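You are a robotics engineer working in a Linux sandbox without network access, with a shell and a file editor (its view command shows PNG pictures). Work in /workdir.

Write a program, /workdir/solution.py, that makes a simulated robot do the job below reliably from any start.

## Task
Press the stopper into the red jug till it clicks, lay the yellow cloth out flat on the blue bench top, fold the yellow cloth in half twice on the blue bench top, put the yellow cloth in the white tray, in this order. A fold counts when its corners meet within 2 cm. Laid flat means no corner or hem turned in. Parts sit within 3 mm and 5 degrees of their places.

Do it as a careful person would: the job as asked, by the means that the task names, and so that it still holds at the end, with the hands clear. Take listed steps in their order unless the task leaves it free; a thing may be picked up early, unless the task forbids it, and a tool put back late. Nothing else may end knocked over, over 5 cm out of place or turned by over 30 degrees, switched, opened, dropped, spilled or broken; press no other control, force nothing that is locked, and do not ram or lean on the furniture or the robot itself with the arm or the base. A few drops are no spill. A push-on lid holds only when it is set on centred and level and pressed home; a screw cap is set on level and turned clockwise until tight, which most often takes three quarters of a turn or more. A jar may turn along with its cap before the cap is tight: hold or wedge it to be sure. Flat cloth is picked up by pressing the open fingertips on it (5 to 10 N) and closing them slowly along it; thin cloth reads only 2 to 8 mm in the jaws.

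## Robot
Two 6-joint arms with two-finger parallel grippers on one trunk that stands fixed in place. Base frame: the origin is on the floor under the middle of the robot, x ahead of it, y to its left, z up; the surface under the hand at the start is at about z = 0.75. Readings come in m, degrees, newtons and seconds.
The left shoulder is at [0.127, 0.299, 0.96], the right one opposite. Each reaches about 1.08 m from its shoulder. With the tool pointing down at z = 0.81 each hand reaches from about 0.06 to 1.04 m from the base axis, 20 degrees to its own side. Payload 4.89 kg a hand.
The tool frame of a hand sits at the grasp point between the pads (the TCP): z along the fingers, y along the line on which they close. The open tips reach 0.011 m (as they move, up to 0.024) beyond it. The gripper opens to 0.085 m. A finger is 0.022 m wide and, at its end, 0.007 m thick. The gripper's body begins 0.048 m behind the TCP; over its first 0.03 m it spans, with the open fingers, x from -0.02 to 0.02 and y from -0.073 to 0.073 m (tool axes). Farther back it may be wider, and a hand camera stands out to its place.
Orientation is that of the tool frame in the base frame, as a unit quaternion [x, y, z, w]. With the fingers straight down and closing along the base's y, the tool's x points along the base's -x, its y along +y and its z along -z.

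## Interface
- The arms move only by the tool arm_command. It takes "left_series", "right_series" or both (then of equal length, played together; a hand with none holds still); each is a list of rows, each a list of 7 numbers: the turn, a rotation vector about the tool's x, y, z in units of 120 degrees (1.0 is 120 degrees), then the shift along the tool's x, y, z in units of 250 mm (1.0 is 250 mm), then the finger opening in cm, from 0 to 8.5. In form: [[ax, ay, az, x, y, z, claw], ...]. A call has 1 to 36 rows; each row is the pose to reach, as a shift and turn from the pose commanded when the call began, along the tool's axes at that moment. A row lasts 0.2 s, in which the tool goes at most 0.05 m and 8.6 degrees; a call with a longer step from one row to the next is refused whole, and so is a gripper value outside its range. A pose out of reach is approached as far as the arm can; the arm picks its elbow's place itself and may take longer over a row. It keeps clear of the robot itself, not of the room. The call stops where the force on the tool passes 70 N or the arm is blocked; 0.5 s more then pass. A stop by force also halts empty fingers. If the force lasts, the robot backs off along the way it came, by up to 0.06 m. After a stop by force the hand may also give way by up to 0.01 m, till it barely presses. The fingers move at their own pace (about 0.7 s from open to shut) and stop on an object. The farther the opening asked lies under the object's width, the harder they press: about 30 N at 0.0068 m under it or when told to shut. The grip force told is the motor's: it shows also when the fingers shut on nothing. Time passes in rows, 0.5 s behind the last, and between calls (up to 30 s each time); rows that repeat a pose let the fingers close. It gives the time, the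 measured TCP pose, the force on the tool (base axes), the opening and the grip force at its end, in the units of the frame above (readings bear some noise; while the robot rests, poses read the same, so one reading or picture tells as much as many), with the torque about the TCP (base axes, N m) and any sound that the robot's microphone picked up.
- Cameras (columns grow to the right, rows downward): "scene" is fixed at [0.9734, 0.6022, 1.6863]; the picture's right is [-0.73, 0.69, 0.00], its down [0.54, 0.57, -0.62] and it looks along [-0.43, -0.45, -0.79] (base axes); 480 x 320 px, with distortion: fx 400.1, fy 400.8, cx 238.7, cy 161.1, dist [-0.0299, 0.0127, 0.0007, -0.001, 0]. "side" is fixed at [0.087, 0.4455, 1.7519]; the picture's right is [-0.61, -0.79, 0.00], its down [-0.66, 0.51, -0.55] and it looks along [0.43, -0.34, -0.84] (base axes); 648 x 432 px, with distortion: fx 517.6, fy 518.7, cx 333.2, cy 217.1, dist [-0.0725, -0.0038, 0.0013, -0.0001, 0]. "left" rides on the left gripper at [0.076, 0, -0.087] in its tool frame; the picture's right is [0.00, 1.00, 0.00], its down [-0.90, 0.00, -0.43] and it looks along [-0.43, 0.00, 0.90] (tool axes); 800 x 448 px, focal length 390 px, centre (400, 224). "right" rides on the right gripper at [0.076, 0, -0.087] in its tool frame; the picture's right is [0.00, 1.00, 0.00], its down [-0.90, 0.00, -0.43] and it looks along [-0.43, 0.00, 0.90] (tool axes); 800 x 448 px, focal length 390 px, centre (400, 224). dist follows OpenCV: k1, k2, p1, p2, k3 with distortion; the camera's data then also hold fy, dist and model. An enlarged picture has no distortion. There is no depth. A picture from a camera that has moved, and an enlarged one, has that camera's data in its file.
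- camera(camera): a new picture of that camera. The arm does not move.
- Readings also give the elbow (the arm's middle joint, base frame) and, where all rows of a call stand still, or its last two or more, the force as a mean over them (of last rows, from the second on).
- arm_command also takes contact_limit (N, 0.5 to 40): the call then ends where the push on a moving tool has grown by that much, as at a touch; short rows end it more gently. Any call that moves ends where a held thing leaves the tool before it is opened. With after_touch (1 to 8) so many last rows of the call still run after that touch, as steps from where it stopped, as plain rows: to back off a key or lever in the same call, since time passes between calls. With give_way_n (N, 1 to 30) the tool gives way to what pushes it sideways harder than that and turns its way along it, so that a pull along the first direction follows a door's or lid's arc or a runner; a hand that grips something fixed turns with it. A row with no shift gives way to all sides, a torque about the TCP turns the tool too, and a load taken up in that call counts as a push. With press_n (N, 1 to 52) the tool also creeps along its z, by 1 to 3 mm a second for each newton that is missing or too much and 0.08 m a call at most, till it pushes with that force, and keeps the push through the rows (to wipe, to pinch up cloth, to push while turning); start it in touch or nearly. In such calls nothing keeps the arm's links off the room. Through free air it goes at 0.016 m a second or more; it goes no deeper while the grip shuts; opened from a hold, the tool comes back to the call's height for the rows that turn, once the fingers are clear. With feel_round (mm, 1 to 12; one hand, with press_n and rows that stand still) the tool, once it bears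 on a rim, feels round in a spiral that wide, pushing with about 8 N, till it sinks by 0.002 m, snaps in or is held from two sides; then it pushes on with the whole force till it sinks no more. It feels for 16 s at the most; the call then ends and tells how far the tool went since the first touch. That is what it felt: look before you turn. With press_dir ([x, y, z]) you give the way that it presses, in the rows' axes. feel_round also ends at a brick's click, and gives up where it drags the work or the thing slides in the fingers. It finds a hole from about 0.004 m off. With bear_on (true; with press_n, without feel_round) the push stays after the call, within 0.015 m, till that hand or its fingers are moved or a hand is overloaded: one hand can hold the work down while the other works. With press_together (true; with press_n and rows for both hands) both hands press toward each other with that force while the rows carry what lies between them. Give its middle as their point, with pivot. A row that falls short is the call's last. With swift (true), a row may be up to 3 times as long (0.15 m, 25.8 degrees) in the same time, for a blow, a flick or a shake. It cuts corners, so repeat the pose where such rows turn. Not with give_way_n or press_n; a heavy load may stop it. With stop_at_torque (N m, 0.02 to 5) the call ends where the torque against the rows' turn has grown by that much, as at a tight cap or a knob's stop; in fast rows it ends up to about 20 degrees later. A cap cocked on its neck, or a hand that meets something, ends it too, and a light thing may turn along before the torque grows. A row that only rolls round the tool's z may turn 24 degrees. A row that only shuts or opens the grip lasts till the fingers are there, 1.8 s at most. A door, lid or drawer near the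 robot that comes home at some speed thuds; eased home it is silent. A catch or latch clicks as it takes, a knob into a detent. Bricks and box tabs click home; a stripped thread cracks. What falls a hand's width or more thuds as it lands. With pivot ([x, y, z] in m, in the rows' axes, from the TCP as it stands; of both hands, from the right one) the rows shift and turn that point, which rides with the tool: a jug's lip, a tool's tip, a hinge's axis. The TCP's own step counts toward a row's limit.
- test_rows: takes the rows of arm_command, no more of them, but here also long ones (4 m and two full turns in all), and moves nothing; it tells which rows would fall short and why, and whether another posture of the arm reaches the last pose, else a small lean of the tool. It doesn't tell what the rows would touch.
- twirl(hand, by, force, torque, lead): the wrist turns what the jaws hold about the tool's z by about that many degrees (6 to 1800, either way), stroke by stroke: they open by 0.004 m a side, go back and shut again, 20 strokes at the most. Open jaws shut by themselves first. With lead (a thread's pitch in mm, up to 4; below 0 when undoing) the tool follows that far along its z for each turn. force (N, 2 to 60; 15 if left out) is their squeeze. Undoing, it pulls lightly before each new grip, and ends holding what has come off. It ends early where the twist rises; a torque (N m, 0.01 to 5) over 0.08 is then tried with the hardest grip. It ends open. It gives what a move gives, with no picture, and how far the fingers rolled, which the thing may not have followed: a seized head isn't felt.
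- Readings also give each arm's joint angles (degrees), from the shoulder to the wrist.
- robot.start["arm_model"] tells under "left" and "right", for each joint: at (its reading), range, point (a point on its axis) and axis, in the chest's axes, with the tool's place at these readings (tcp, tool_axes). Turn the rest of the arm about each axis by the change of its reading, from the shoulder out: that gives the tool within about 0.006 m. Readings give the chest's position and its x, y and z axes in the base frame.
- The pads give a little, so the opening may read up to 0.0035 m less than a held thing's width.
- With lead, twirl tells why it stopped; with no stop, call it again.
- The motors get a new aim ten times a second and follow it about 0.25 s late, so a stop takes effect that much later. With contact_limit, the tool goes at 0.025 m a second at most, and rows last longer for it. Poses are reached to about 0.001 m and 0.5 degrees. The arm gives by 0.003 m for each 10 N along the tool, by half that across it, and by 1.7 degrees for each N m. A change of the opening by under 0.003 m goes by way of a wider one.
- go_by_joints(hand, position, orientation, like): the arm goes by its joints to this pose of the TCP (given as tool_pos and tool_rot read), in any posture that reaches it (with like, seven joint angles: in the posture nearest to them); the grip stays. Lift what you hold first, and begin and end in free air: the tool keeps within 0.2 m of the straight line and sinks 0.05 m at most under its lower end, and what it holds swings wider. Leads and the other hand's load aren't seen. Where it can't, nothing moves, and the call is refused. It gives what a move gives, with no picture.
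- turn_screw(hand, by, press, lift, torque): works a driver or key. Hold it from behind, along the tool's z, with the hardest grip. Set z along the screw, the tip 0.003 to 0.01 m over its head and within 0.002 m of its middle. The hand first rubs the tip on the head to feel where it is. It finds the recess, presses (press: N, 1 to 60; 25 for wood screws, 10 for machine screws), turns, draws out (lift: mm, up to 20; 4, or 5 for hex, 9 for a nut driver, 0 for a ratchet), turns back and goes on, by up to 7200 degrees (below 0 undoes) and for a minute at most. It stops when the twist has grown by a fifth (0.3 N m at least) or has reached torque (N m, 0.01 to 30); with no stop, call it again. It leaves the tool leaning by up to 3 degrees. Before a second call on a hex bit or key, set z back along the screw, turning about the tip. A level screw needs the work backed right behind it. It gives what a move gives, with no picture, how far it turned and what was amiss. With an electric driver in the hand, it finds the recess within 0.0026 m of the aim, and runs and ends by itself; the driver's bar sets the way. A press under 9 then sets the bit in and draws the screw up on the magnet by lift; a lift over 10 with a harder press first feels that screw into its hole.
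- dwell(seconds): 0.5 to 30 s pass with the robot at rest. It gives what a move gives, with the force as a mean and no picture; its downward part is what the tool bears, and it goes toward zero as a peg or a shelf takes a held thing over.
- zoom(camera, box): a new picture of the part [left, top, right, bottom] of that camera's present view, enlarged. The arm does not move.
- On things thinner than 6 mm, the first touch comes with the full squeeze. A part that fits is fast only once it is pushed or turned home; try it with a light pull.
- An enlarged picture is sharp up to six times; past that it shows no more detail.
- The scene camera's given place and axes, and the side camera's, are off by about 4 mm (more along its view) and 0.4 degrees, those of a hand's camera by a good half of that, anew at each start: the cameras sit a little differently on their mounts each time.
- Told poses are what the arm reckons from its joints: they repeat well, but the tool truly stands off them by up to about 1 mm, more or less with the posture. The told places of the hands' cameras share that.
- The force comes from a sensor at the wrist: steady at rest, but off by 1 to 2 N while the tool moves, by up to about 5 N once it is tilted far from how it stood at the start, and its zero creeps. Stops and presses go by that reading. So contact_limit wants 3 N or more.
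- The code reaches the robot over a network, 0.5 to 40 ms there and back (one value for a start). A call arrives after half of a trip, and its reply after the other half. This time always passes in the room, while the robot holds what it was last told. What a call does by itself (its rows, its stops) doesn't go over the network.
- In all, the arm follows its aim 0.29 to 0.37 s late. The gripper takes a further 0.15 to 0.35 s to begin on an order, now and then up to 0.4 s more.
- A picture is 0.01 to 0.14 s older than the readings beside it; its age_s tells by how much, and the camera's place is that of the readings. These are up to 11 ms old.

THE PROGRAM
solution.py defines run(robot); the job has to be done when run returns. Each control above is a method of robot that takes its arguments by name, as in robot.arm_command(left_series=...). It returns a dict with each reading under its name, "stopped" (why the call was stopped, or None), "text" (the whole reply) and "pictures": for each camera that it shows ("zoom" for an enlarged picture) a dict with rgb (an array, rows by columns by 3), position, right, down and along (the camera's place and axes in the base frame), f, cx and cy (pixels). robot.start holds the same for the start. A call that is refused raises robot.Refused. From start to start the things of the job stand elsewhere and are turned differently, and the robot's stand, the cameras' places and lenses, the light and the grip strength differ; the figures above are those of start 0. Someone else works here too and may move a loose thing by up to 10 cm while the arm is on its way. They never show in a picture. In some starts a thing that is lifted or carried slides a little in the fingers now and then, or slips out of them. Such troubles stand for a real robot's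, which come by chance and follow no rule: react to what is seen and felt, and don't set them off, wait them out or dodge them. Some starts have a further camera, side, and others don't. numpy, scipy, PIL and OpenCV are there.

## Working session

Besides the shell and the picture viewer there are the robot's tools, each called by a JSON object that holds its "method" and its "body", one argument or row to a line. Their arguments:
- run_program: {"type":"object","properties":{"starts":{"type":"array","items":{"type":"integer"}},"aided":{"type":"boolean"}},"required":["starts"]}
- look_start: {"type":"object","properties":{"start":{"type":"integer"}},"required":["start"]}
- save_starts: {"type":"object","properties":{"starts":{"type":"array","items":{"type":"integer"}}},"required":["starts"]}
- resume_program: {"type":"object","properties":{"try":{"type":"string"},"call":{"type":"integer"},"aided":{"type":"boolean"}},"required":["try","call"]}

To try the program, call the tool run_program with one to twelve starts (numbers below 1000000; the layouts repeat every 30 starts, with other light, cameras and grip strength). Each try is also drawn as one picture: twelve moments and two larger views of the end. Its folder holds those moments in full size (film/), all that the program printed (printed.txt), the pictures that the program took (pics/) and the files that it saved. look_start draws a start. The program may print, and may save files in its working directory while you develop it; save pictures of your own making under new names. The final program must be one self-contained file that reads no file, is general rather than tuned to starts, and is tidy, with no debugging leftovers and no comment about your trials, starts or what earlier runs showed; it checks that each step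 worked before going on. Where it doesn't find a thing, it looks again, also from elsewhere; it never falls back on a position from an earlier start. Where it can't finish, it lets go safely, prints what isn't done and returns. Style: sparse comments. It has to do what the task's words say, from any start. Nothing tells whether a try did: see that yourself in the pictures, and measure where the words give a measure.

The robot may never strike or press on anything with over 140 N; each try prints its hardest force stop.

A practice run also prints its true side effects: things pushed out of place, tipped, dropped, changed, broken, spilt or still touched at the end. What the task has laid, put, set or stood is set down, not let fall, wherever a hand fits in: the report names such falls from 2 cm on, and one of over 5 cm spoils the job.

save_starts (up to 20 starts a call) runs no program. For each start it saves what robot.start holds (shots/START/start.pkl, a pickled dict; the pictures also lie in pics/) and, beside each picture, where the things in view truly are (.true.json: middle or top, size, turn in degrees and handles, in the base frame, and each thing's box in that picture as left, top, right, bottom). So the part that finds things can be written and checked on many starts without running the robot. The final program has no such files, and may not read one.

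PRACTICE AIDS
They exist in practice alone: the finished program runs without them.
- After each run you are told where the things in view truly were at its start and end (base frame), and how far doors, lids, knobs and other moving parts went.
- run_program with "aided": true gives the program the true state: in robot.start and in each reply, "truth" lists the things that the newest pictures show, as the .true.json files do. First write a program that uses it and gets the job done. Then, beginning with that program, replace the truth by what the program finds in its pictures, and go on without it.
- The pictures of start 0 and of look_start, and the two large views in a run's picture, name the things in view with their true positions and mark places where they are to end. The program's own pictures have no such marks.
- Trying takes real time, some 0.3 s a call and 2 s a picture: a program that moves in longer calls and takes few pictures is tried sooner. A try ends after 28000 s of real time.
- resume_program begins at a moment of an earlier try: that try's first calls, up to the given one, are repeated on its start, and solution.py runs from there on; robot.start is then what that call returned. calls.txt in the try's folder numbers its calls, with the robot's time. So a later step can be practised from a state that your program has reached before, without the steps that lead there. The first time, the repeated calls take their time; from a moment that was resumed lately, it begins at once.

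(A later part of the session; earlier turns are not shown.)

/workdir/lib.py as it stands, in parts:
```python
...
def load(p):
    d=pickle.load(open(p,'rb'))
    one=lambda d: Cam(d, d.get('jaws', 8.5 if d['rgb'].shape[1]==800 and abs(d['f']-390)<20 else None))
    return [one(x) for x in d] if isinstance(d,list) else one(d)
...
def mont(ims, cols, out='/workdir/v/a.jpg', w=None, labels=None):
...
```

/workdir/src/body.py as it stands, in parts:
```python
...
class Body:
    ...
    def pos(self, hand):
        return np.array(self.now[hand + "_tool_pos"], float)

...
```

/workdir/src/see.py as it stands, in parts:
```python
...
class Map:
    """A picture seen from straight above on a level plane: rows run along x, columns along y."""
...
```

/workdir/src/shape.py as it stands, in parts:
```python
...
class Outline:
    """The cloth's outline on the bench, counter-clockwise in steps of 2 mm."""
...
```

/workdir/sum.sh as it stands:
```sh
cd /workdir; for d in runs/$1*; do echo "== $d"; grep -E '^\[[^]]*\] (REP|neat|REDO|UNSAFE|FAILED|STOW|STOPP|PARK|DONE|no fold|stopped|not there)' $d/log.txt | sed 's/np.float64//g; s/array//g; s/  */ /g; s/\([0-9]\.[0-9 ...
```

```bash
cd /workdir && cat src/base.py src/see.py src/shape.py
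```

```text
from collections import namedtuple

import numpy as np
import cv2
from scipy import ndimage
from scipy.spatial.transform import Rotation

HANDS = ("left", "right")
UP = np.array([0.0, 0.0, 1.0])


def unit(v):
    v = np.asarray(v, float)
    return v / max(np.linalg.norm(v), 1e-12)


def down(yaw=0.0, pitch=0.0, roll=0.0):
    """Fingers down; at yaw 0 they close along y. Pitch leans the tips ahead, roll leans them left."""
    return Rotation.from_euler("YXZ", [-pitch, roll, yaw], degrees=True) * Rotation.from_quat([0, 1, 0, 0])


def angles(rot):
    pitch, roll, yaw = (rot * down().inv()).as_euler("YXZ", degrees=True)
    return np.array([yaw, -pitch, roll])


def heading(deg):
    return np.array([np.cos(np.radians(deg)), np.sin(np.radians(deg))])


def turned(v, deg):
    return np.asarray(v) @ np.array([heading(deg), heading(deg + 90)])


def bearing(v):
    return float(np.degrees(np.arctan2(v[1], v[0])))


def wrap(deg, period=360):
    return (deg + period / 2) % period - period / 2


def at(xy, z):
    return np.array([xy[0], xy[1], z], float)


def norm(v):
    return np.linalg.norm(v, axis=-1)


def blueness(rgb):
    r, g, b = np.moveaxis(rgb, -1, 0)
    return (b - np.maximum(r, 0.75 * g)) / (rgb.max(-1) + 8)


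def white_balance(pic):
    """Gains that take out a hand camera's colour cast, judged by the grey of the open fingers."""
    grey = np.r_[pic["rgb"][310:370, 215:245], pic["rgb"][310:370, 555:585]].mean((0, 1))
    return np.clip(np.array([0.975, 1.0, 1.075]) * grey[1] / grey, 0.8, 1.25)


class Cam:
    def __init__(self, pic, jaws=None, gains=1.0):
        self.jaws = jaws
        self.rgb = np.clip(pic["rgb"] * gains + 0.5, 0, 255).astype(np.uint8)
        self.pos = np.array(pic["position"], float)
        self.R = np.array([pic["right"], pic["down"], pic["along"]], float)
        self.K = np.array([[pic["f"], 0, pic["cx"]], [0, pic.get("fy") or pic["f"], pic["cy"]], [0, 0, 1.0]])
        dist = pic.get("dist")
        self.dist = np.zeros(5) if dist is None else np.array(dist, float)
        self.h, self.w = self.rgb.shape[:2]
        blue = blueness(cv2.blur(self.rgb, (5, 5))[::4, ::4].astype(np.float32))
        self.bench_blue = np.percentile(blue[blue > 0.2], 60) if (blue > 0.2).mean() > 0.03 else 0.45

    def project(self, pts):
        q = (np.asarray(pts, float) - self.pos) @ self.R.T
        z = np.maximum(q[..., 2], 1e-6)
        x, y = np.clip(q[..., 0] / z, -2, 2), np.clip(q[..., 1] / z, -2, 2)
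        k1, k2, p1, p2, k3 = self.dist
        r2 = x * x + y * y
        s = 1 + r2 * (k1 + r2 * (k2 + r2 * k3))
        xd = x * s + 2 * p1 * x * y + p2 * (r2 + 2 * x * x)
        yd = y * s + p1 * (r2 + 2 * y * y) + 2 * p2 * x * y
        return np.stack([xd * self.K[0, 0] + self.K[0, 2] - 0.5, yd * self.K[1, 1] + self.K[1, 2] - 0.5], -1)

    def shows(self, u, v):
        """Whether these pixels lie in the picture and clear of the camera's own fingers."""
        seen = (u > 1) & (u < self.w - 2) & (v > 1) & (v < self.h - 2)
        if self.jaws is None:
            return seen
        side, low = np.abs(u - self.K[0, 2]) / self.K[0, 0], (v - self.K[1, 2]) / self.K[1, 1]
        if self.jaws > 8:
            return seen & ((side < 0.31) | (low < np.clip(side - 0.39, 0.11, 0.41)))
        return seen & ((low < 0.12) | ((side < 0.073 * self.jaws - 0.03) & (low < 0.4)))

    def centre_on_fingers(self):
        """Takes out the camera's sideways error: the fingers must stand symmetrically in its picture."""
        band = cv2.GaussianBlur(self.rgb[280:440].max(-1).astype(np.float32), (0, 0), 1.2)
        edges = np.minimum(np.abs(cv2.Sobel(np.log(band + 10), -1, 1, 0)), 0.5)
        fit = cv2.matchTemplate(edges[:, 60:-60], np.ascontiguousarray(edges[:, ::-1][:, 100:-100]), cv2.TM_CCOEFF_NORMED)[0]
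        self.pos -= self.R[0] * np.clip((fit.argmax() - 40) / 2, -14, 14) * 0.115 / self.K[0, 0]
        return self


BENCH_Z = 0.75
BENCH_DEPTH = 0.67
MOUTH_Z = BENCH_Z + 0.167
JUG_TOP = BENCH_Z + 0.2
STOPPER_R = 0.024
STOPPER_H = 0.041
TRAY_RIM = BENCH_Z + 0.032


class Map:
    """A picture seen from straight above on a level plane: rows run along x, columns along y."""

    def __init__(self, cams, middle, half, res, z=BENCH_Z):
        half = np.broadcast_to(half, 2)
        self.res, self.z = res, z
        self.origin = np.asarray(middle[:2], float) - half
        self.xy = self.place(np.moveaxis(np.indices(np.round(2 * half / res).astype(int) + 1), 0, -1))
        pts = np.dstack([self.xy, np.full(self.xy.shape[:2], z)])
        self.seen = np.zeros(pts.shape[:2], bool)
        self.rgb = np.zeros(pts.shape, np.float32)
        cams = cams if isinstance(cams, list) else [cams]
        for cam in cams:
            u, v = np.moveaxis(cam.project(pts).astype(np.float32), -1, 0)
            smooth = cv2.GaussianBlur(cam.rgb.astype(np.float32), (0, 0), 0.7)
            self.rgb[~self.seen] = cv2.remap(smooth, u, v, cv2.INTER_LINEAR, borderMode=cv2.BORDER_REPLICATE)[~self.seen]
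            self.seen |= cam.shows(u, v) & ((pts - cam.pos) @ cam.R[2] > 0.02)
        r, g, b = np.moveaxis(self.rgb, -1, 0)
        self.light = self.rgb.max(-1)
        top = self.light + 8
        self.blue = blueness(self.rgb) / cams[0].bench_blue
        self.red = (r - np.maximum(g, b)) / top
        self.yellow = (np.minimum(r, 1.25 * g) - np.maximum(b, 1.6 * (g - r))) / top * (g < 1.25 * r)

    def place(self, cell):
        return self.origin + np.asarray(cell) * self.res

    def cell(self, xy):
        return (np.asarray(xy)[..., :2] - self.origin) / self.res

    def ring(self, values, inner, outer):
        n = int(np.ceil(outer / self.res)) + 1
        r = np.hypot(*np.mgrid[-n:n + 1, -n:n + 1])
        kernel = np.clip(outer / self.res - r + 0.5, 0, 1) * np.clip(r - inner / self.res + 0.5, 0, 1)
        kernel = (kernel / kernel.sum()).astype(np.float32)
        weight = cv2.filter2D(self.seen.astype(np.float32), -1, kernel, borderType=cv2.BORDER_CONSTANT)
        total = cv2.filter2D((values * self.seen).astype(np.float32), -1, kernel, borderType=cv2.BORDER_CONSTANT)
        return np.where(weight > 0.8, total / np.maximum(weight, 0.1), np.nan)

    def peak(self, score):
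        score = np.nan_to_num(score, nan=-9)
        cell = np.unravel_index(score.argmax(), score.shape)
        return self.place(cell), float(score[cell])


def largest(mask):
    labels, n = ndimage.label(mask)
    return labels == 1 + np.bincount(labels.ravel())[1:].argmax() if n else mask


def opened(mask, cells):
    kernel = cv2.getStructuringElement(cv2.MORPH_ELLIPSE, (cells, cells))
    return cv2.morphologyEx(mask.astype(np.uint8), cv2.MORPH_OPEN, kernel) > 0


def inside(xy, box, margin=0.0):
    return ((xy >= box[0] + margin) & (xy <= box[1] - margin)).all(-1)


def find_bench(cams):
    """The lower and upper corner of the blue top, as far as it is seen."""
    maps = [Map(c, (0.75, 0), (0.65, 0.95), 0.005) for c in cams]
    seen = np.any([m.seen for m in maps], 0)
    blue = largest(opened(np.any([m.seen & (m.blue > 0.62) & (m.light > 25) for m in maps], 0), 3))
    if blue.sum() < 4000:
        return None
    span = [slice(None), slice(None)]
    for axis in (0, 1, 0, 1):
        cut = tuple(slice(None) if a == axis else span[a] for a in (0, 1))
        count = blue[cut].sum(1 - axis)
        run = np.flatnonzero(largest((count > 0.12 * seen[cut].sum(1 - axis)) & (count > 6)))
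        span[axis] = slice(run[0], run[-1] + 1)
    return maps[0].place([[s.start for s in span], [s.stop - 1 for s in span]])


def find_tray(cam, bench):
    """Middle, half size and turn of the tray's rim, and whether all of it is in view."""
    m = Map(cam, bench.mean(0), (bench[1] - bench[0]) / 2 + 0.03, 0.002, TRAY_RIM)
    pale = (m.light - m.rgb.min(-1) < 0.36 * m.light) & (m.blue < 0.55) & m.seen
    if not pale.any():
        return None
    pale &= m.light > 0.4 * np.percentile(m.light[m.seen], 98)
    pale &= inside(cam.pos[:2] + (m.xy - cam.pos[:2]) * (cam.pos[2] - BENCH_Z) / (cam.pos[2] - TRAY_RIM), bench, 0.012)
    pale = largest(opened(ndimage.binary_fill_holes(pale), 7))
    if pale.sum() * m.res ** 2 < 0.015:
        return None
    middle, size, turn = cv2.minAreaRect(np.argwhere(pale).astype(np.float32))
    if abs(wrap(turn, 180)) > 45:
        size = size[::-1]
    whole = m.seen[ndimage.binary_dilation(pale, iterations=4)].all()
    return m.place(middle), np.array(size) * m.res / 2, wrap(turn, 90), whole


def find_red(cam, bench):
    m = Map(cam, bench.mean(0), (bench[1] - bench[0]) / 2 + 0.08, 0.004, BENCH_Z + 0.13)
    red = largest(opened((m.red > 0.3) & (m.yellow < 0.2) & m.seen, 2))
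    return (m.xy[red].mean(0), red.sum() * m.res ** 2) if red.sum() * m.res ** 2 > 0.0007 else None


def find_mouth(cam, near, reach=0.13):
    score = 0
    for half, res, full in ((reach + 0.03, 0.001, 0.7), (0.028, 0.00025, 0.5)):
        m = Map(cam, near, half, res, MOUTH_Z)
        red = np.clip(m.red / full, 0, 1)
        if res > 0.0005:
            near, score = m.peak(m.ring(red, 0.016, 0.024) - m.ring(red, 0, 0.014))
        else:
            near, _ = m.peak(m.ring(red, 0.0152, 0.0172) - m.ring(red, 0.0128, 0.0148))
    return near if score > 0.45 else None


def find_knob(cam, near, reach=0.13):
    """The stopper in the jug: a dark, colourless ring with red beside it."""
    score = 0
    for half, res in ((reach + 0.04, 0.002), (0.04, 0.0005)):
        m = Map(cam, near, half, res, JUG_TOP - 0.007)
        colour = np.clip((m.light - m.rgb.min(-1) - 0.12 * m.light - 3) / 14, 0, 1)
        if res > 0.001:
            red = np.minimum(m.ring((m.red > 0.3) & (m.yellow < 0.2), STOPPER_R, STOPPER_R + 0.014) / 0.08, 1)
            near, score = m.peak(red * (m.ring(colour, STOPPER_R + 0.002, STOPPER_R + 0.008) - m.ring(colour, 0, STOPPER_R - 0.002)))
        else:
            near, _ = m.peak(m.ring(colour, STOPPER_R, STOPPER_R + 0.003) - m.ring(colour, STOPPER_R - 0.003, STOPPER_R))
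    return near, score


def find_stopper(cam, near, reach, bench):
    """Where a colourless disc of the stopper's size stands out, and how clearly."""
    score = 0
    for half, res in ((np.asarray(reach) + 0.04, 0.002), (0.04, 0.0005)):
        m = Map(cam, near, half, res, BENCH_Z + 0.034)
        level = np.median(np.r_[m.blue[m.seen & (m.blue > 0.35)], 0.8])
        colour = np.maximum(m.blue / level, np.maximum(m.red, m.yellow) / 0.3)
        colour = np.clip((colour - 0.4) / 0.4, 0, 1) * np.clip(m.light / 45, 0, 1)
        if res > 0.001:
            contrast = m.ring(colour, STOPPER_R + 0.005, STOPPER_R + 0.013) - m.ring(colour, 0, STOPPER_R - 0.002)
            near, score = m.peak(np.where(inside(m.xy, bench), contrast, -1))
        else:
            near, _ = m.peak(m.ring(colour, STOPPER_R, STOPPER_R + 0.003) - m.ring(colour, STOPPER_R - 0.003, STOPPER_R))
    return near, score


def find_handle(cams, axis):
    """The bearing of the jug's handle, from views on opposite sides."""
    turns = np.arange(0, 360, 2.0)
    total = np.zeros(len(turns))
    for radius, z, weight in ((0.036, 0.175, 1), (0.042, 0.172, 1), (0.05, 0.168, 2), (0.056, 0.162, 2)):
        maps = [Map(c, axis, 0.07, 0.001, BENCH_Z + z) for c in cams]
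        red = np.min([np.clip(m.red / 0.4, 0, 1) for m in maps], 0)
        line = ndimage.map_coordinates(red, maps[0].cell(axis + radius * heading(turns).T).T, order=1)
        total += weight * line + (np.roll(line, len(turns) // 2) * 0.5 if weight == 1 else 0)
    return float(turns[ndimage.gaussian_filter1d(total, 5, mode="wrap").argmax()])


SIDE = 0.335
CELL = 0.028


Side = namedtuple("Side", "start middle out length ragged missing")


class Outline:
    """The cloth's outline on the bench, counter-clockwise in steps of 2 mm."""

    STEP = 0.002

    def __init__(self, cams, middle, half, bench, res=0.001, z=BENCH_Z + 0.002):
        m = self.map = Map(cams, middle, half, res, z)
        field = m.seen & inside(m.xy, bench, -0.03)
        core = largest(opened((m.yellow > 0.3) & field, int(0.005 / res) | 1))
        near = cv2.distanceTransform((~core).astype(np.uint8), cv2.DIST_L2, 3) * res < 0.014
        warm = (m.rgb[..., 0] - m.rgb[..., 2]) / (m.light + 8) > 0.17
        jug = opened((m.red > 0.45) & (m.yellow < 0.1), int(0.013 / res) | 1)
        warm &= ~ndimage.binary_dilation(jug, iterations=int(0.003 / res)) & inside(m.xy, bench, 0.004)
        self.mask = ndimage.binary_fill_holes(largest(opened(core | (warm & near & field), 3)))
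        self.area = self.mask.sum() * res ** 2
        self.found = self.area > 0.0015
        if not self.found:
            return
        rim = max(cv2.findContours(self.mask.astype(np.uint8), cv2.RETR_EXTERNAL, cv2.CHAIN_APPROX_NONE)[0], key=len)[:, 0, ::-1]
        if cv2.contourArea(np.ascontiguousarray(rim), True) < 0:
            rim = rim[::-1]
        line = ndimage.gaussian_filter1d(m.place(rim), 1.5, axis=0, mode="wrap")
        run = np.r_[0, np.cumsum(norm(np.diff(line, axis=0)))]
        marks = np.arange(0, run[-1], self.STEP)
        self.points = np.stack([np.interp(marks, run, line[:, k]) for k in (0, 1)], 1)
        hidden = cv2.distanceTransform(np.pad(m.seen, 1).astype(np.uint8), cv2.DIST_L2, 3)[1:-1, 1:-1] * res
        self.cut = ndimage.map_coordinates(hidden, m.cell(self.points).T, order=0) < 0.004
        self.whole = not self.cut.any()
        self.middle = m.xy[self.mask].mean(0)

    def arms(self, length):
        k = int(round(length / self.STEP))
        return np.roll(self.points, -k, 0) - self.points, np.roll(self.points, k, 0) - self.points

    def angle(self, length):
        a, b = self.arms(length)
        return np.degrees(np.arctan2(a[:, 0] * b[:, 1] - a[:, 1] * b[:, 0], (a * b).sum(1))) % 360

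    def inward(self, i, length=0.024):
        a, _ = self.arms(length)
        return turned(unit(a[i]), self.angle(length)[i] / 2)

    def covers(self, xy):
        return ndimage.map_coordinates(self.mask.astype(np.uint8), self.map.cell(np.atleast_2d(xy)).T, order=0) > 0

    def stretch(self, i, first, last):
        return self.points[np.arange(i + first, i + last, 1 if last > first else -1) % len(self.points)]

    def tips(self):
        """Indices of the convex corners."""
        sharp = (self.angle(0.012) + self.angle(0.024)) / 2
        peak = (sharp == ndimage.minimum_filter1d(sharp, 17, mode="wrap")) & (sharp < 150)
        return np.flatnonzero(peak & (ndimage.maximum_filter1d(self.cut, 9, mode="wrap") == 0))

    def hems(self, i, length=0.04):
        """Lines fitted to both sides of a tip: where they meet, their directions and how rough they are."""
        lines = []
        for sign in (1, -1):
            p = self.stretch(i, 3 * sign, int(length / self.STEP) * sign)
            _, s, axes = np.linalg.svd(p - p.mean(0), full_matrices=False)
            lines.append((p.mean(0), axes[0] * np.sign(axes[0] @ (p[-1] - p[0])), s[1] / np.sqrt(len(p))))
        (p, a, ra), (q, b, rb) = lines
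        t = np.linalg.lstsq(np.c_[a, -b], q - p, rcond=0.05)[0]
        return p + t[0] * a, a, b, max(ra, rb)

    def cornerness(self, i):
        """How much a tip looks like one of the cloth's own corners, 0 to 1."""
        meet, a, b, rough = self.hems(i, 0.026)
        spread = bearing(b) - bearing(a)
        off = spread % 360 - 88
        blunt = norm(self.stretch(i, -4, 5) - meet).min()
        return float(np.exp(-(off / (16 if off > 0 else 30)) ** 2 - (max(blunt - 0.002, 0) / 0.002) ** 2 - (rough / 0.0012) ** 2))

    def grip(self, i, toward, corner=False):
        """Where to pinch by this point of the outline: across the hem that runs toward the other hand."""
        if corner or self.cornerness(i) > 0.3:
            meet, a, b, _ = self.hems(i, 0.045)
            hem, across = (a, turned(a, 90)) if a @ toward > b @ toward else (b, turned(b, -90))
            if norm(meet - self.points[i]) > 0.005:
                meet = self.points[i]
            return dict(edge=meet, hem=hem, axis=across, xy=meet + CELL * across + 0.014 * hem)
        return dict(edge=self.points[i], axis=self.inward(i), xy=self.points[i] + 0.03 * self.inward(i))

    def nearest(self, xy):
        return self.points[norm(self.points - xy).argmin()]

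    def quad(self):
        """The four corners of the rectangle that the outline comes nearest to, each side fitted by itself."""
        box = cv2.boxPoints(cv2.minAreaRect(self.points.astype(np.float32))).astype(float)
        if cv2.contourArea(box.astype(np.float32), True) < 0:
            box = box[::-1]
        ends = [norm(self.points - c).argmin() for c in box]
        lines = []
        for i, j in zip(ends, np.roll(ends, -1)):
            n = max((j - i) % len(self.points), 8)
            p = self.stretch(i, n // 8, n - n // 8)
            vx, vy, x, y = cv2.fitLine(p.astype(np.float32), cv2.DIST_L1, 0, 1e-4, 1e-3).ravel()
            lines.append((np.array([x, y]), np.array([vx, vy])))
        corners = []
        for (p, a), (q, b) in zip(lines[-1:] + lines, lines):
            corners.append(p + a * np.linalg.lstsq(np.c_[a, -b], q - p, rcond=0.05)[0][0])
        return np.array(corners, float)

    def sides(self):
        """For each side of the quad: how far the outline strays from it, and how far it keeps from its first corner."""
        q, sides = self.quad(), []
        for a, b in zip(q, np.roll(q, -1, 0)):
            gaps = [norm(self.points - a - (b - a) * t).min() for t in np.linspace(0, 1, 21)]
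            sides.append(Side(a, (a + b) / 2, turned(unit(b - a), -90), norm(b - a), max(gaps[2:-2]), gaps[0]))
        return sides

    def reach(self, xy, way):
        """How far the cloth goes on from this point."""
        run = np.arange(0, 0.4, self.STEP)
        return run[self.covers(xy + run[:, None] * way).argmin()]

    def tint(self, a, b):
        """How orange the cloth is along this line."""
        m = self.map
        r, g = (ndimage.map_coordinates(m.rgb[..., k], m.cell(np.linspace(a, b, 30)).T, order=1) for k in (0, 1))
        return np.median((r - g) / (r + 8))

    def tucked(self, side):
        """By how much the pattern's first inner line lies too near this side."""
        along, run, short = turned(side.out, 90), np.arange(0.016, 0.078, 0.001), []
        for t in (0.15, 0.38, 0.62, 0.85):
            foot = self.nearest(side.start + t * side.length * along)
            tint = np.array([self.tint(foot - d * side.out - 0.008 * along, foot - d * side.out + 0.008 * along) for d in run])
            short.append(np.max(0.079 - run[tint > np.median(tint) + 0.055], initial=0))
        return sorted(short)[2]

    def sharpness(self, corner):
        return max((self.cornerness(i) for i in self.tips() if norm(self.points[i] - corner) < 0.02), default=0)
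```

```bash
cd /workdir && cat > t38.py <<'E'
from lib import *
items=[a.split(':') for a in sys.argv[2:]]
ims=[];lab=[]
for s,v in items:
    c=load(glob.glob(f'runs/{s}*/view{int(v):03d}.pkl')[0]) if '_' not in s else load(f'runs/{s}/view{int(v):03d}.pkl')
    c=c if isinstance(c,list) else [c]
    o=Outline(c,(0.65,0),(0.45,0.6),np.array([[0.2,-1],[1.3,1]]),0.002)
    m=Map(c,o.middle,float(sys.argv[1]),float(sys.argv[1])/300)
    ims.append(np.clip(m.rgb,0,255).astype(np.uint8)[::-1,::-1]);lab.append(s+':'+v+' n%d z%.2f'%(len(c),c[0].pos[2]))
mont(ims,3,labels=lab)
E
python3 t38.py 0.19 095_start100:158 095_start100:165 095_start100:186 095_start84:271 095_start84:278 095_start84:299; cat src/cloth.py | sed -n 1,140p
```

```text
TOUCH_Z = BENCH_Z + 0.025
JAWS = 4.0
WIDE = 8.5
SIGN = {"left": 1, "right": -1}
AHEAD = np.array([1.0, 0.0])


def touch_z(jaws):
    """The height of the tool when fingertips this far apart rest on the bench."""
    return TOUCH_Z - 0.011 * (jaws / 8.5) ** 2


class ClothHands(JugWork):
    """Ways to see, pinch, hang and slide the cloth."""

    def __init__(self, robot):
        super().__init__(robot)
        self.cloth = None

    def choose_site(self):
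        self.edge = self.bench[0, 0]
        self.tray_side = self.tray[0][1] + self.tray[1].max()
        self.site = np.array([max(self.edge + 0.045, 0.5) + SIDE / 2, max(self.tray_side + 0.26, -0.02)])

    def view(self, middle, half=0.32, z=1.2):
        hand, other = HANDS if middle[1] > self.tray_side else HANDS[::-1]
        p = self.within_reach(hand, at(middle + [-0.29 * (z - BENCH_Z), 0.02 * SIGN[hand]], z), 0)
        self.travel({hand: (p, (0, 0, 0), 8.5), other: self.aside(other)})
        cams = [self.look(hand)]
        shape = Outline(cams, middle, half, self.bench)
        for pitch in (16, -16):
            if not shape.found or ((shape.points[shape.cut, 0] - p[0] - 0.05) * pitch > 0).any():
                leg = {hand: (self.within_reach(hand, p + [0.0016 * pitch, 0, 0.0017 * pitch], (0, pitch)), (0, pitch)), "rest": 1}
                if self.safe(self.plan([leg])):
                    self.go(leg)
                    cams.append(self.look(hand))
                    shape = Outline(cams, middle, half, self.bench)
        self.log("view", shape.area / SIDE ** 2, shape.found and (shape.whole, shape.middle))
        save(f"view{self.ncall:03d}", cams)
        return shape

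    def see_cloth(self):
        def anywhere(cam):
            shape = Outline(cam, self.bench.mean(0), (self.bench[1] - self.bench[0]) / 2, self.bench, 0.002)
            return shape.middle if shape.area > 0.006 else None

        for again in (True, True, False):
            if self.cloth is None:
                self.cloth, self.views = self.search(anywhere, "yellow cloth"), []
            shape = self.view(self.cloth)
            off = norm(shape.middle - self.cloth) if shape.found else 1
            self.cloth = shape.middle if shape.found else None
            if shape.found and (off < (0.09 if shape.whole else 0.03) or not again):
                return shape
        raise Failed("the yellow cloth was not found")

    def best_yaw(self, hand, axis, turn=0.0):
        """Of the yaws that close the fingers along this axis, the one that suits the wrist now and after the turn."""
        best = -35 * SIGN[hand]
        options = wrap(bearing(axis) - 90, 180) + np.array([-180, 0, 180])
        return min(options, key=lambda y: abs(y + turn - best) + 3 * max(abs(y - best) - 120, 0))

    def closer(self, hand, grip):
        """The grip, set right by a look from just above it; None if the cloth is not there."""
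        cam = self.look(hand)
        save(f"hover{self.ncall:03d}{hand}", cam)
        shape = Outline(cam.centre_on_fingers(), grip["edge"], 0.08, self.bench, 0.0005)
        if not shape.found or norm(shape.nearest(grip["edge"]) - grip["edge"]) > 0.02:
            self.log("not there", hand)
            return None
        if "hem" in grip:
            tips = [i for i in shape.tips() if norm(shape.points[i] - grip["edge"]) < 0.015]
            if tips:
                new = shape.grip(max(tips, key=shape.cornerness), grip["hem"], True)
                if norm(new["xy"] - grip["xy"]) < 0.015:
                    return dict(grip, xy=new["xy"])
        return grip

    def holding(self, hands):
        return [h for h in hands if self.gap(h) > 0.0009]

    def hover(self, grips):
        return {h: (at(g["xy"], TOUCH_Z + 0.07), g["yaw"], JAWS) for h, g in grips.items()}

    def lower(self, grips):
        return [{h: (at(g["xy"], TOUCH_Z + 0.03),) for h, g in grips.items()},
                {"step": 0.012, **{h: (at(g["xy"], touch_z(JAWS) + 0.007),) for h, g in grips.items()}}]

    def pinch(self, grips):
        """Presses the open fingertips on the cloth and closes them along it; lets go again unless every hand has it."""
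        self.travel(self.hover(grips))
        fine = {h: self.closer(h, g) for h, g in grips.items()}
        if None in fine.values():
            return False
        grips = fine if self.safe(self.plan(self.lower(fine))) else grips
        self.go(*self.lower(grips))
        self.go({"rows": 4, **{h: () for h in grips}}, {"rows": 2, "ease": True, **{h: (None, None, 0.0) for h in grips}}, press_n=9)
        for less in (6, 3):
            if any(self.now[h + "_gripper_force"] < 5 for h in grips):
                self.go({h: (None, None, 0.55 if self.gap(h) < 0.004 and less < 6 else 0.0) for h in grips},
                        {"rows": 2, **{h: (None, None, 0.0) for h in grips}}, press_n=less)
        self.log("pinched", [(self.gap(h), self.now[h + "_gripper_force"]) for h in grips])
        self.go({"step": 0.015, **{h: (self.pos(h) + 0.04 * UP,) for h in grips}})
        self.log("lifted", [(self.gap(h), self.now[h + "_gripper_force"]) for h in grips], self.now["stopped"])
        if len(self.holding(grips)) == len(grips):
            return True
        self.go({"step": 0.015, **{h: (at(g["xy"], TOUCH_Z + 0.005),) for h, g in grips.items()}})
        self.release(grips)
        return False

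    def release(self, hands, jaws=JAWS, near=None):
        self.go({h: (None, None, jaws) for h in hands}, near=near)
        self.go({"step": 0.02, **{h: (self.pos(h) - self.rot(h).apply([0, 0, 0.06]),) for h in hands}}, near=near)

    def carry(self, *legs, **options):
        """Goes on to the last leg's end also if the cloth slips from a hand on the way."""
        if self.go(*legs, **options)["stopped"]:
            self.log("stopped", self.now["stopped"])
            self.go(legs[-1], **options)

    def drape(self, grips, middle, along, way, drop, height=0.03):
        """Legs that hang the cloth between both hands, and a function for those that lay it down along the way."""
        line = grips["left"]["xy"] - grips["right"]["xy"]
        mid, turn = grips["right"]["xy"] + line / 2, wrap(bearing(along) - bearing(line))
        width = norm(line) - 0.01
        end = middle + way * (drop / 2 - 0.01)
        hang, top = end - way * (drop + 0.055), TOUCH_Z + drop + 0.028
        final = {h: g["yaw"] + turn + g.get("twist", 0) for h, g in grips.items()}
        pitch = 30 * np.clip((hang[0] + abs(along[0]) * width / 2 + 0.4 * (top - 1.1) - 0.7) / 0.15, 0, 1)
        rise = []
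        for t in (0.25, 0.5, 0.75, 1):
            c, half = mid + (hang - mid) * t * t, turned(unit(line), turn * t) * width / 2
            z = TOUCH_Z + 0.04 + (top - TOUCH_Z - 0.04) * min(1, 1.4 * t)
            rise.append({h: (at(c + s * half, z), (grips[h]["yaw"] + (final[h] - grips[h]["yaw"]) * t, pitch * min(1, 1.6 * t)))
                         for h, s in SIGN.items()})

        def lay(width, shift=0.0):
            def both(xy, z, pitch):
```

View /workdir/v/a.jpg

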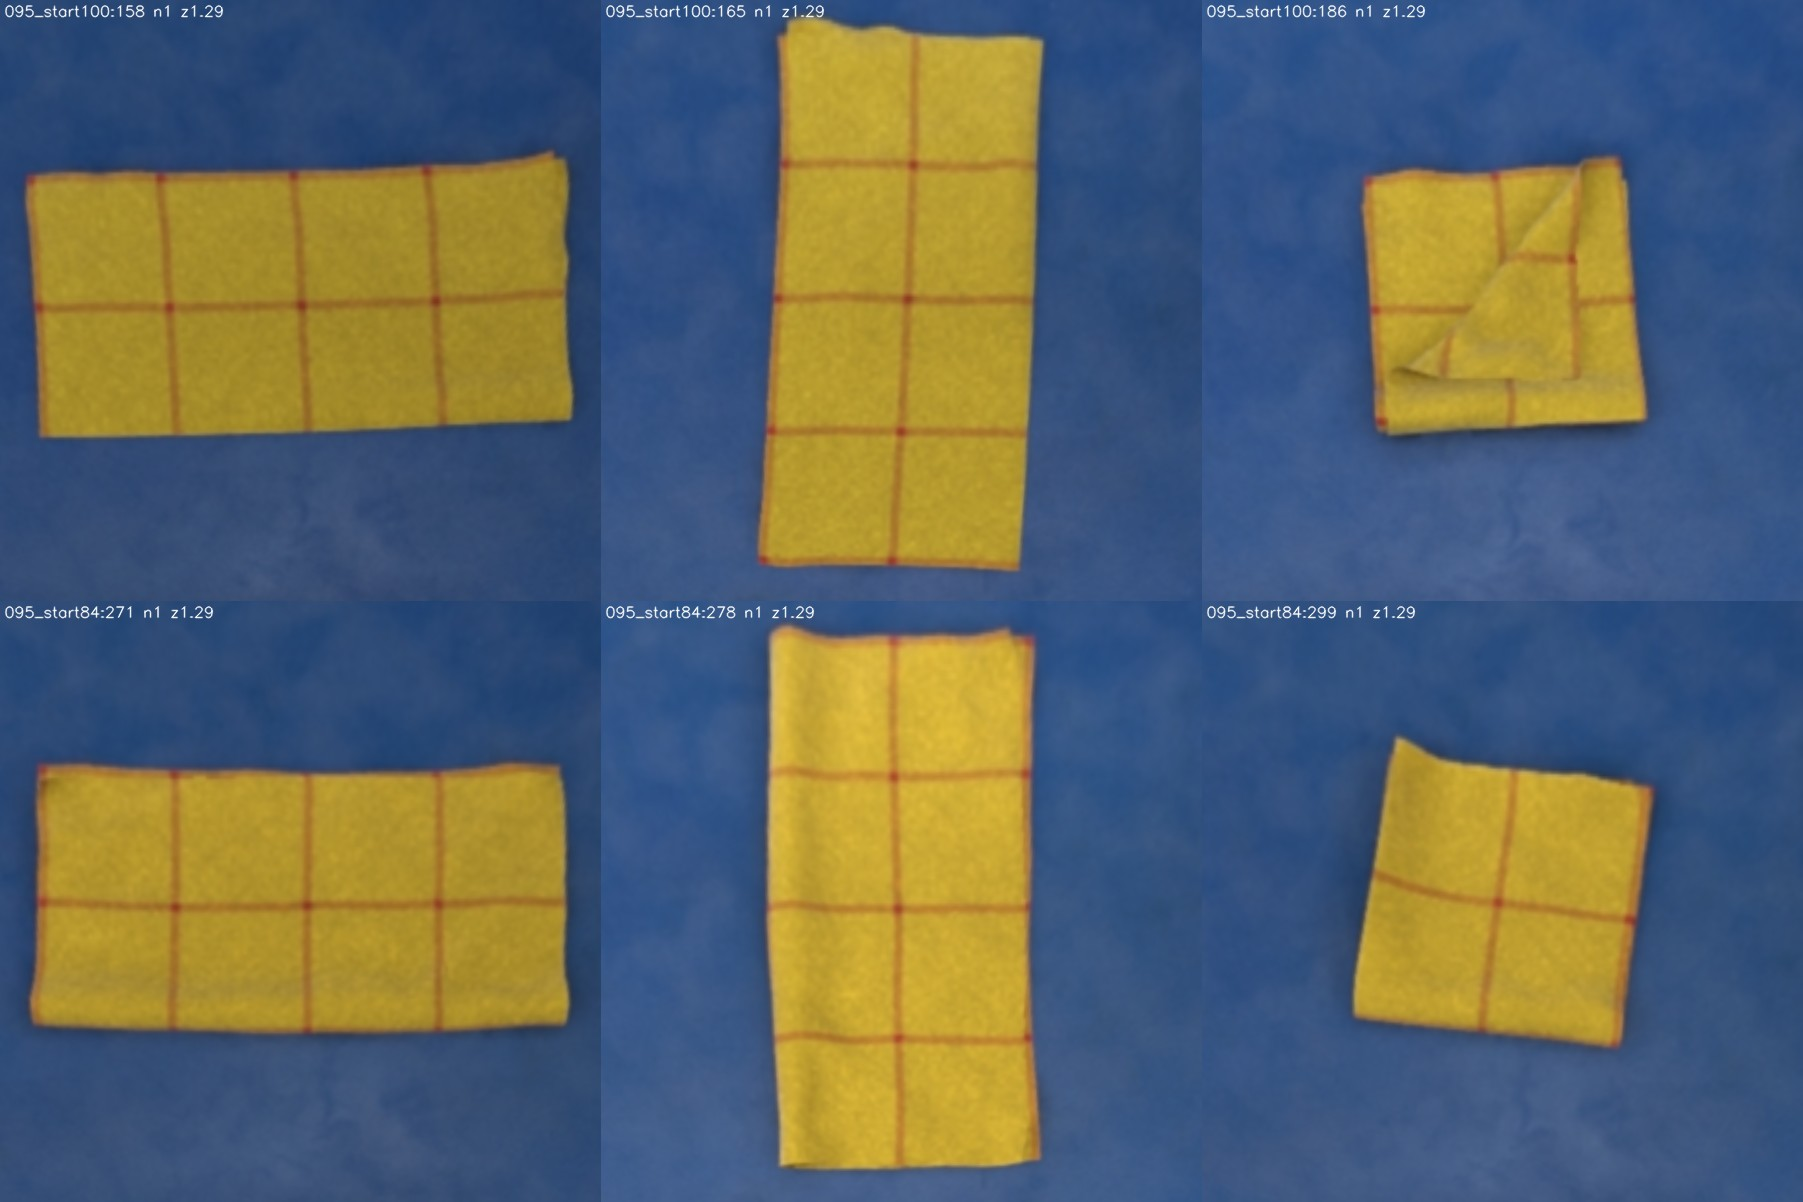

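```bash
cd /workdir && awk '/c13[2-9]\]|c1[4-8][0-9]\]/' runs/095_start100/log.txt | grep -E 'REP|neat' | sed 's/np.float64//g; s/array//g; s/  */ /g; s/\([0-9]\.[0-9]\{4\}\)[0-9]*/\1/g' | cut -c1-220; echo; awk '/c2[45-9][0-9]\]/' runs/095_start84/log.txt | grep -E 'REP|neat' | sed 's/np.float64//g; s/array//g; s/  */ /g; s/\([0-9]\.[0-9]\{4\}\)[0-9]*/\1/g' | cut -c1-220
```

```text
[234.7 395s c132] REP flat [327. 321. 326. 328.] [1. 1. 2. 1.] 0.96
[248.1 414s c139] REP corner left [0.302 0.1635] [(-0.0084), (-0.0009)] [ 0.307 0.165 0.735 0.313 -0.159 0.732 0.629 -0.179 0.754 0.631 0.143 0.751]
[248.1 415s c140] REP corner right [ 0.302 -0.1635] [(-0.0054), (2.7755e-17)] [ 0.307 0.165 0.735 0.313 -0.159 0.732 0.629 -0.179 0.754 0.631 0.143 0.751]
[248.1 415s c140] REP edges 0.3299 [(0.0025), (2.7755e-17)]
[248.1 416s c141] REP lean 45 every row is in reach
[253.7 428s c142] REP gripped [(0.0018, 43.7), (0.0018, 44.0)] {'left': ([0.3287, 0.1405]), 'right': ([ 0.3287, -0.1415])} [ 0.314 0.162 0.78 0.312 -0.158 0.783 0.629 -0.179 0.754 0.631 0.143 0.751]
[256.7 443s c144] REP top [0.0018, 0.0018] (+0,+162,z-5) (-1,-156,z-1) (+157,-172,z-149) (+161,+149,z-149) w282 [ 0. -0.1 -0.4]
[256.7 445s c145] REP corner left [0.6206 0.1501] [(0.0100), (-0.0009)] [ 0.47 0.154 0.895 0.471 -0.164 0.899 0.629 -0.179 0.751 0.631 0.142 0.751]
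[256.7 446s c146] REP corner right [ 0.6247 -0.1797] [(0.0135), (-0.0054)] [ 0.47 0.154 0.895 0.471 -0.164 0.899 0.629 -0.179 0.751 0.631 0.142 0.751]
[257.9 450s c147] REP taut 0.2851 0.3271 0.15
[258.9 454s c148] REP taut 0.2881 0.3271 0.4
[259.9 457s c149] REP taut 0.2911 0.3271 0.25
[260.9 459s c150] REP taut 0.2941 0.3271 1.15
[261.9 462s c151] REP taut 0.2971 0.3271 2.9
[264.9 472s c152] REP laid [ 0.613 0.158 0.781 0.622 -0.176 0.786 0.645 -0.181 0.761 0.635 0.137 0.753] [ 0.2 -3. 0. ] [0.7 4.7 0.8]
[266.3 476s c153] REP opened [ 0.63 0.153 0.777 0.631 -0.167 0.782 0.646 -0.181 0.759 0.635 0.137 0.753]
[269.9 481s c155] REP corner left [0.6306 0.1491] [(0.0085), (0.0050)] [ 0.638 0.157 0.751 0.649 -0.172 0.762 0.647 -0.182 0.757 0.635 0.137 0.751]
[269.9 482s c156] REP corner right [ 0.6382 -0.1742] [(0.0185), (0.0095)] [ 0.638 0.157 0.751 0.649 -0.172 0.762 0.647 -0.182 0.757 0.635 0.137 0.751]
[269.9 482s c156] REP skew -0.0045
[273.7 486s c158] neat? -178:331/1/3 -89:163/4/2 1:339/3/1 94:166/1/2
[273.7 486s c158] REP seen spread 339 (-4,-172,z1) (+7,+157,z12) (+5,+167,z7) (-7,-152,z1)
[292.9 526s c165] neat? -92:330/2/3 -5:160/4/0 87:343/3/2 179:166/2/1
[292.9 526s c165] REP seen spread 342 (-172,-9,z1) (+156,+4,z10) (+169,+10,z6) (-152,-4,z1)
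[304.3 552s c172] REP corner left [0.3007 0.0828] [(-0.0009), (-0.0014)] [0.302 0.084 0.742 0.629 0.076 0.76 0.642 0.07 0.756 0.32 0.08 0.75 ]
[304.3 553s c173] REP corner right [ 0.3007 -0.0828] [(-0.0034), (-0.0024)] [0.302 0.084 0.742 0.629 0.076 0.76 0.642 0.07 0.756 0.32 0.08 0.75 ]
[304.3 553s c173] REP edges 0.3287 [(0.0020), (-0.0009)]
[304.3 553s c174] REP lean 45 every row is in reach
[309.9 567s c175] REP gripped [(0.0018, 43.7), (0.0021, 44.1)] {'left': ([0.3237, 0.0615]), 'right': ([ 0.3262, -0.0605])} [0.311 0.083 0.779 0.629 0.076 0.76 0.642 0.07 0.756 0.321 0.08 0.751]
[312.9 586s c177] REP top [0.0018, 0.0021] (-1,+82,z-7) (+148,+87,z-141) (+163,+81,z-145) (-29,-40,z-133) w121 [ 0.5 0.1 -0.6]
[312.9 587s c178] REP corner left [0.6431 0.0712] [(0.0005), (0.0035)] [ 0.479 0.078 0.893 0.628 0.077 0.759 0.642 0.071 0.755 0.446 -0.042 0.767]
[312.9 588s c179] REP corner right [ 0.6309 -0.0886] [(0.0160), (-0.0004)] [ 0.479 0.078 0.893 0.628 0.077 0.759 0.642 0.071 0.755 0.446 -0.042 0.767]
[316.3 605s c180] REP laid [ 0.627 0.074 0.781 0.628 0.077 0.76 0.642 0.073 0.752 0.513 -0.055 0.766] [-0.1 0.2 -0.2] [0.2 1. 2.1]
[317.7 609s c181] REP opened [ 0.645 0.076 0.766 0.629 0.078 0.758 0.642 0.073 0.752 0.512 -0.055 0.766]
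[321.3 618s c183] REP corner left [0.6436 0.0747] [(0.0085), (2.7755e-17)] [ 0.647 0.077 0.751 0.63 0.079 0.753 0.642 0.074 0.751 0.517 -0.059 0.762]
[321.3 618s c184] REP corner right [ 0.6469 -0.0881] [(0.0255), (0.0025)] [ 0.647 0.077 0.751 0.63 0.079 0.753 0.642 0.074 0.751 0.517 -0.059 0.762]
[321.3 618s c184] REP skew -0.0025
[325.1 623s c186] neat? -177:168/1/3 -85:163/2/2 2:164/4/2 94:163/1/4
[325.1 623s c186] REP seen spread 188 (+38,-34,z1) (+21,-36,z3) (+33,-31,z1) (-92,+102,z12)
[325.1 623s c186] neat? -177:168/1/3 -85:163/2/2 2:164/4/2 94:163/1/4
[325.1 623s c186] REP seen spread 188 (+38,-34,z1) (+21,-36,z3) (+33,-31,z1) (-92,+102,z12)

[529.7 1155s c240] REP flat [322. 327. 331. 333.] [1. 1. 5. 1.] 0.98
[556.2 1196s c254] REP corner left [0.502 0.1628] [(-0.0044), (-0.0014)] [ 0.838 0.166 0.751 0.52 0.154 0.736 0.508 -0.164 0.749 0.84 -0.164 0.751]
[556.2 1197s c255] REP corner right [ 0.502 -0.1628] [(-0.0054), (0.0070)] [ 0.838 0.166 0.751 0.52 0.154 0.736 0.508 -0.164 0.749 0.84 -0.164 0.751]
[556.2 1197s c255] REP edges 0.53 [(0.0030), (0.0035)]
[556.2 1197s c256] REP lean 45 every row is in reach
[561.9 1207s c257] REP gripped [(0.0016, 33.8), (0.002, 3.7)] {'left': ([0.5268, 0.1393]), 'right': ([ 0.5268, -0.1478])} [ 0.838 0.166 0.751 0.515 0.151 0.777 0.518 -0.16 0.775 0.84 -0.164 0.751]
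[565.2 1218s c259] REP top [0.0016, 0.002] (+163,+167,z-149) (+1,+155,z-10) (+0,-154,z-12) (+164,-163,z-149) w287 [-0.6 -0.1 -0.8]
[565.2 1219s c260] REP corner left [0.8305 0.1681] [(0.0055), (-0.0029)] [ 0.838 0.166 0.751 0.676 0.154 0.89 0.676 -0.155 0.888 0.84 -0.164 0.751]
[565.2 1220s c261] REP corner right [ 0.8319 -0.1634] [(0.0030), (0.0070)] [ 0.838 0.166 0.751 0.676 0.154 0.89 0.676 -0.155 0.888 0.84 -0.164 0.751]
[566.5 1223s c262] REP taut 0.29 0.3255 0.4
[567.5 1225s c263] REP taut 0.293 0.3255 0.5
[568.6 1228s c264] REP taut 0.296 0.3255 0.65
[571.7 1238s c265] REP laid [ 0.842 0.166 0.751 0.82 0.159 0.778 0.82 -0.162 0.776 0.84 -0.164 0.751] [ 0.1 -0.8 -0.7] [-0.1 0.2 0.5]
[573.2 1241s c266] REP opened [ 0.842 0.166 0.751 0.822 0.16 0.768 0.83 -0.165 0.753 0.84 -0.164 0.751]
[576.7 1246s c268] REP corner left [0.836 0.1651] [(0.0025), (0.0015)] [ 0.842 0.166 0.751 0.822 0.16 0.768 0.83 -0.165 0.753 0.84 -0.164 0.751]
[576.7 1247s c269] REP corner right [ 0.8349 -0.1704] [(0.0010), (0.0010)] [ 0.842 0.166 0.751 0.822 0.16 0.768 0.83 -0.165 0.753 0.84 -0.164 0.751]
[576.7 1247s c269] REP skew 0.0005
[580.4 1251s c271] neat? 180:334/3/4 -90:163/2/5 -0:333/7/4 90:165/4/1
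[580.4 1251s c271] REP seen spread 331 (+9,-167,z1) (-11,-161,z18) (-3,+164,z3) (+7,+163,z1)
[600.2 1291s c278] neat? -179:161/2/6 -90:335/5/3 1:167/7/3 91:336/4/3
[600.2 1291s c278] REP seen spread 332 (+167,+5,z1) (+161,-14,z18) (-165,-1,z4) (-164,+10,z1)
[612.4 1314s c285] REP corner left [0.4988 0.0806] [(-0.0024), (0.0005)] [ 0.832 -0.095 0.751 0.827 -0.076 0.767 0.503 -0.076 0.738 0.51 -0.085 0.731]
[612.4 1315s c286] REP corner right [ 0.4988 -0.0806] [(-0.0029), (0.0095)] [ 0.832 -0.095 0.751 0.827 -0.076 0.767 0.503 -0.076 0.738 0.51 -0.085 0.731]
[612.4 1315s c286] REP edges 0.5267 [(2.7755e-17), (0.0005)]
[612.4 1315s c287] REP lean 45 every row is in reach
[617.9 1326s c288] REP gripped [(0.002, 33.6), (0.002, 33.9)] {'left': ([0.5232, 0.0591]), 'right': ([ 0.5238, -0.0681])} [ 0.832 -0.095 0.751 0.827 -0.076 0.768 0.512 -0.07 0.778 0.51 -0.08 0.78 ]
[621.0 1342s c290] REP top [0.002, 0.002] (+157,-92,z-149) (+152,-73,z-133) (+0,-65,z-9) (-1,-75,z-5) w128 [-0.5 -0.3 -0.6]
[621.0 1343s c291] REP corner left [0.8345 0.0785] [(0.0060), (-0.0049)] [ 0.832 -0.095 0.751 0.827 -0.076 0.767 0.675 -0.069 0.891 0.674 -0.079 0.895]
[621.0 1344s c292] REP corner right [ 0.8333 -0.0882] [(-0.0044), (0.0075)] [ 0.832 -0.095 0.751 0.827 -0.076 0.767 0.675 -0.069 0.891 0.674 -0.079 0.895]
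[624.5 1361s c293] REP laid [ 0.833 -0.098 0.751 0.828 -0.08 0.767 0.81 -0.076 0.778 0.811 -0.086 0.782] [-0.3 -0.5 -0.5] [-0.4 -0.1 0.9]
[626.0 1369s c294] REP opened [ 0.833 -0.098 0.751 0.833 -0.086 0.759 0.826 -0.081 0.765 0.823 -0.092 0.769]
[629.6 1379s c296] REP corner left [0.8405 0.0735] [(0.0160), (0.0020)] [ 0.833 -0.1 0.751 0.83 -0.085 0.763 0.827 -0.083 0.762 0.823 -0.094 0.767]
[629.6 1380s c297] REP corner right [ 0.8288 -0.0957] [(0.0035), (0.0015)] [ 0.833 -0.1 0.751 0.83 -0.085 0.763 0.827 -0.083 0.762 0.823 -0.094 0.767]
[629.6 1380s c297] REP skew 0.0005
[633.5 1385s c299] neat? -98:167/1/1 -6:167/6/4 80:168/1/1 174:172/1/5
[633.5 1385s c299] REP seen spread 21 (+5,+10,z1) (+2,-5,z13) (-1,-7,z12) (-5,+4,z17)
[633.5 1385s c299] neat? -98:167/1/1 -6:167/6/4 80:168/1/1 174:172/1/5
[633.5 1385s c299] REP seen spread 21 (+5,+10,z1) (+2,-5,z13) (-1,-7,z12) (-5,+4,z17)
```

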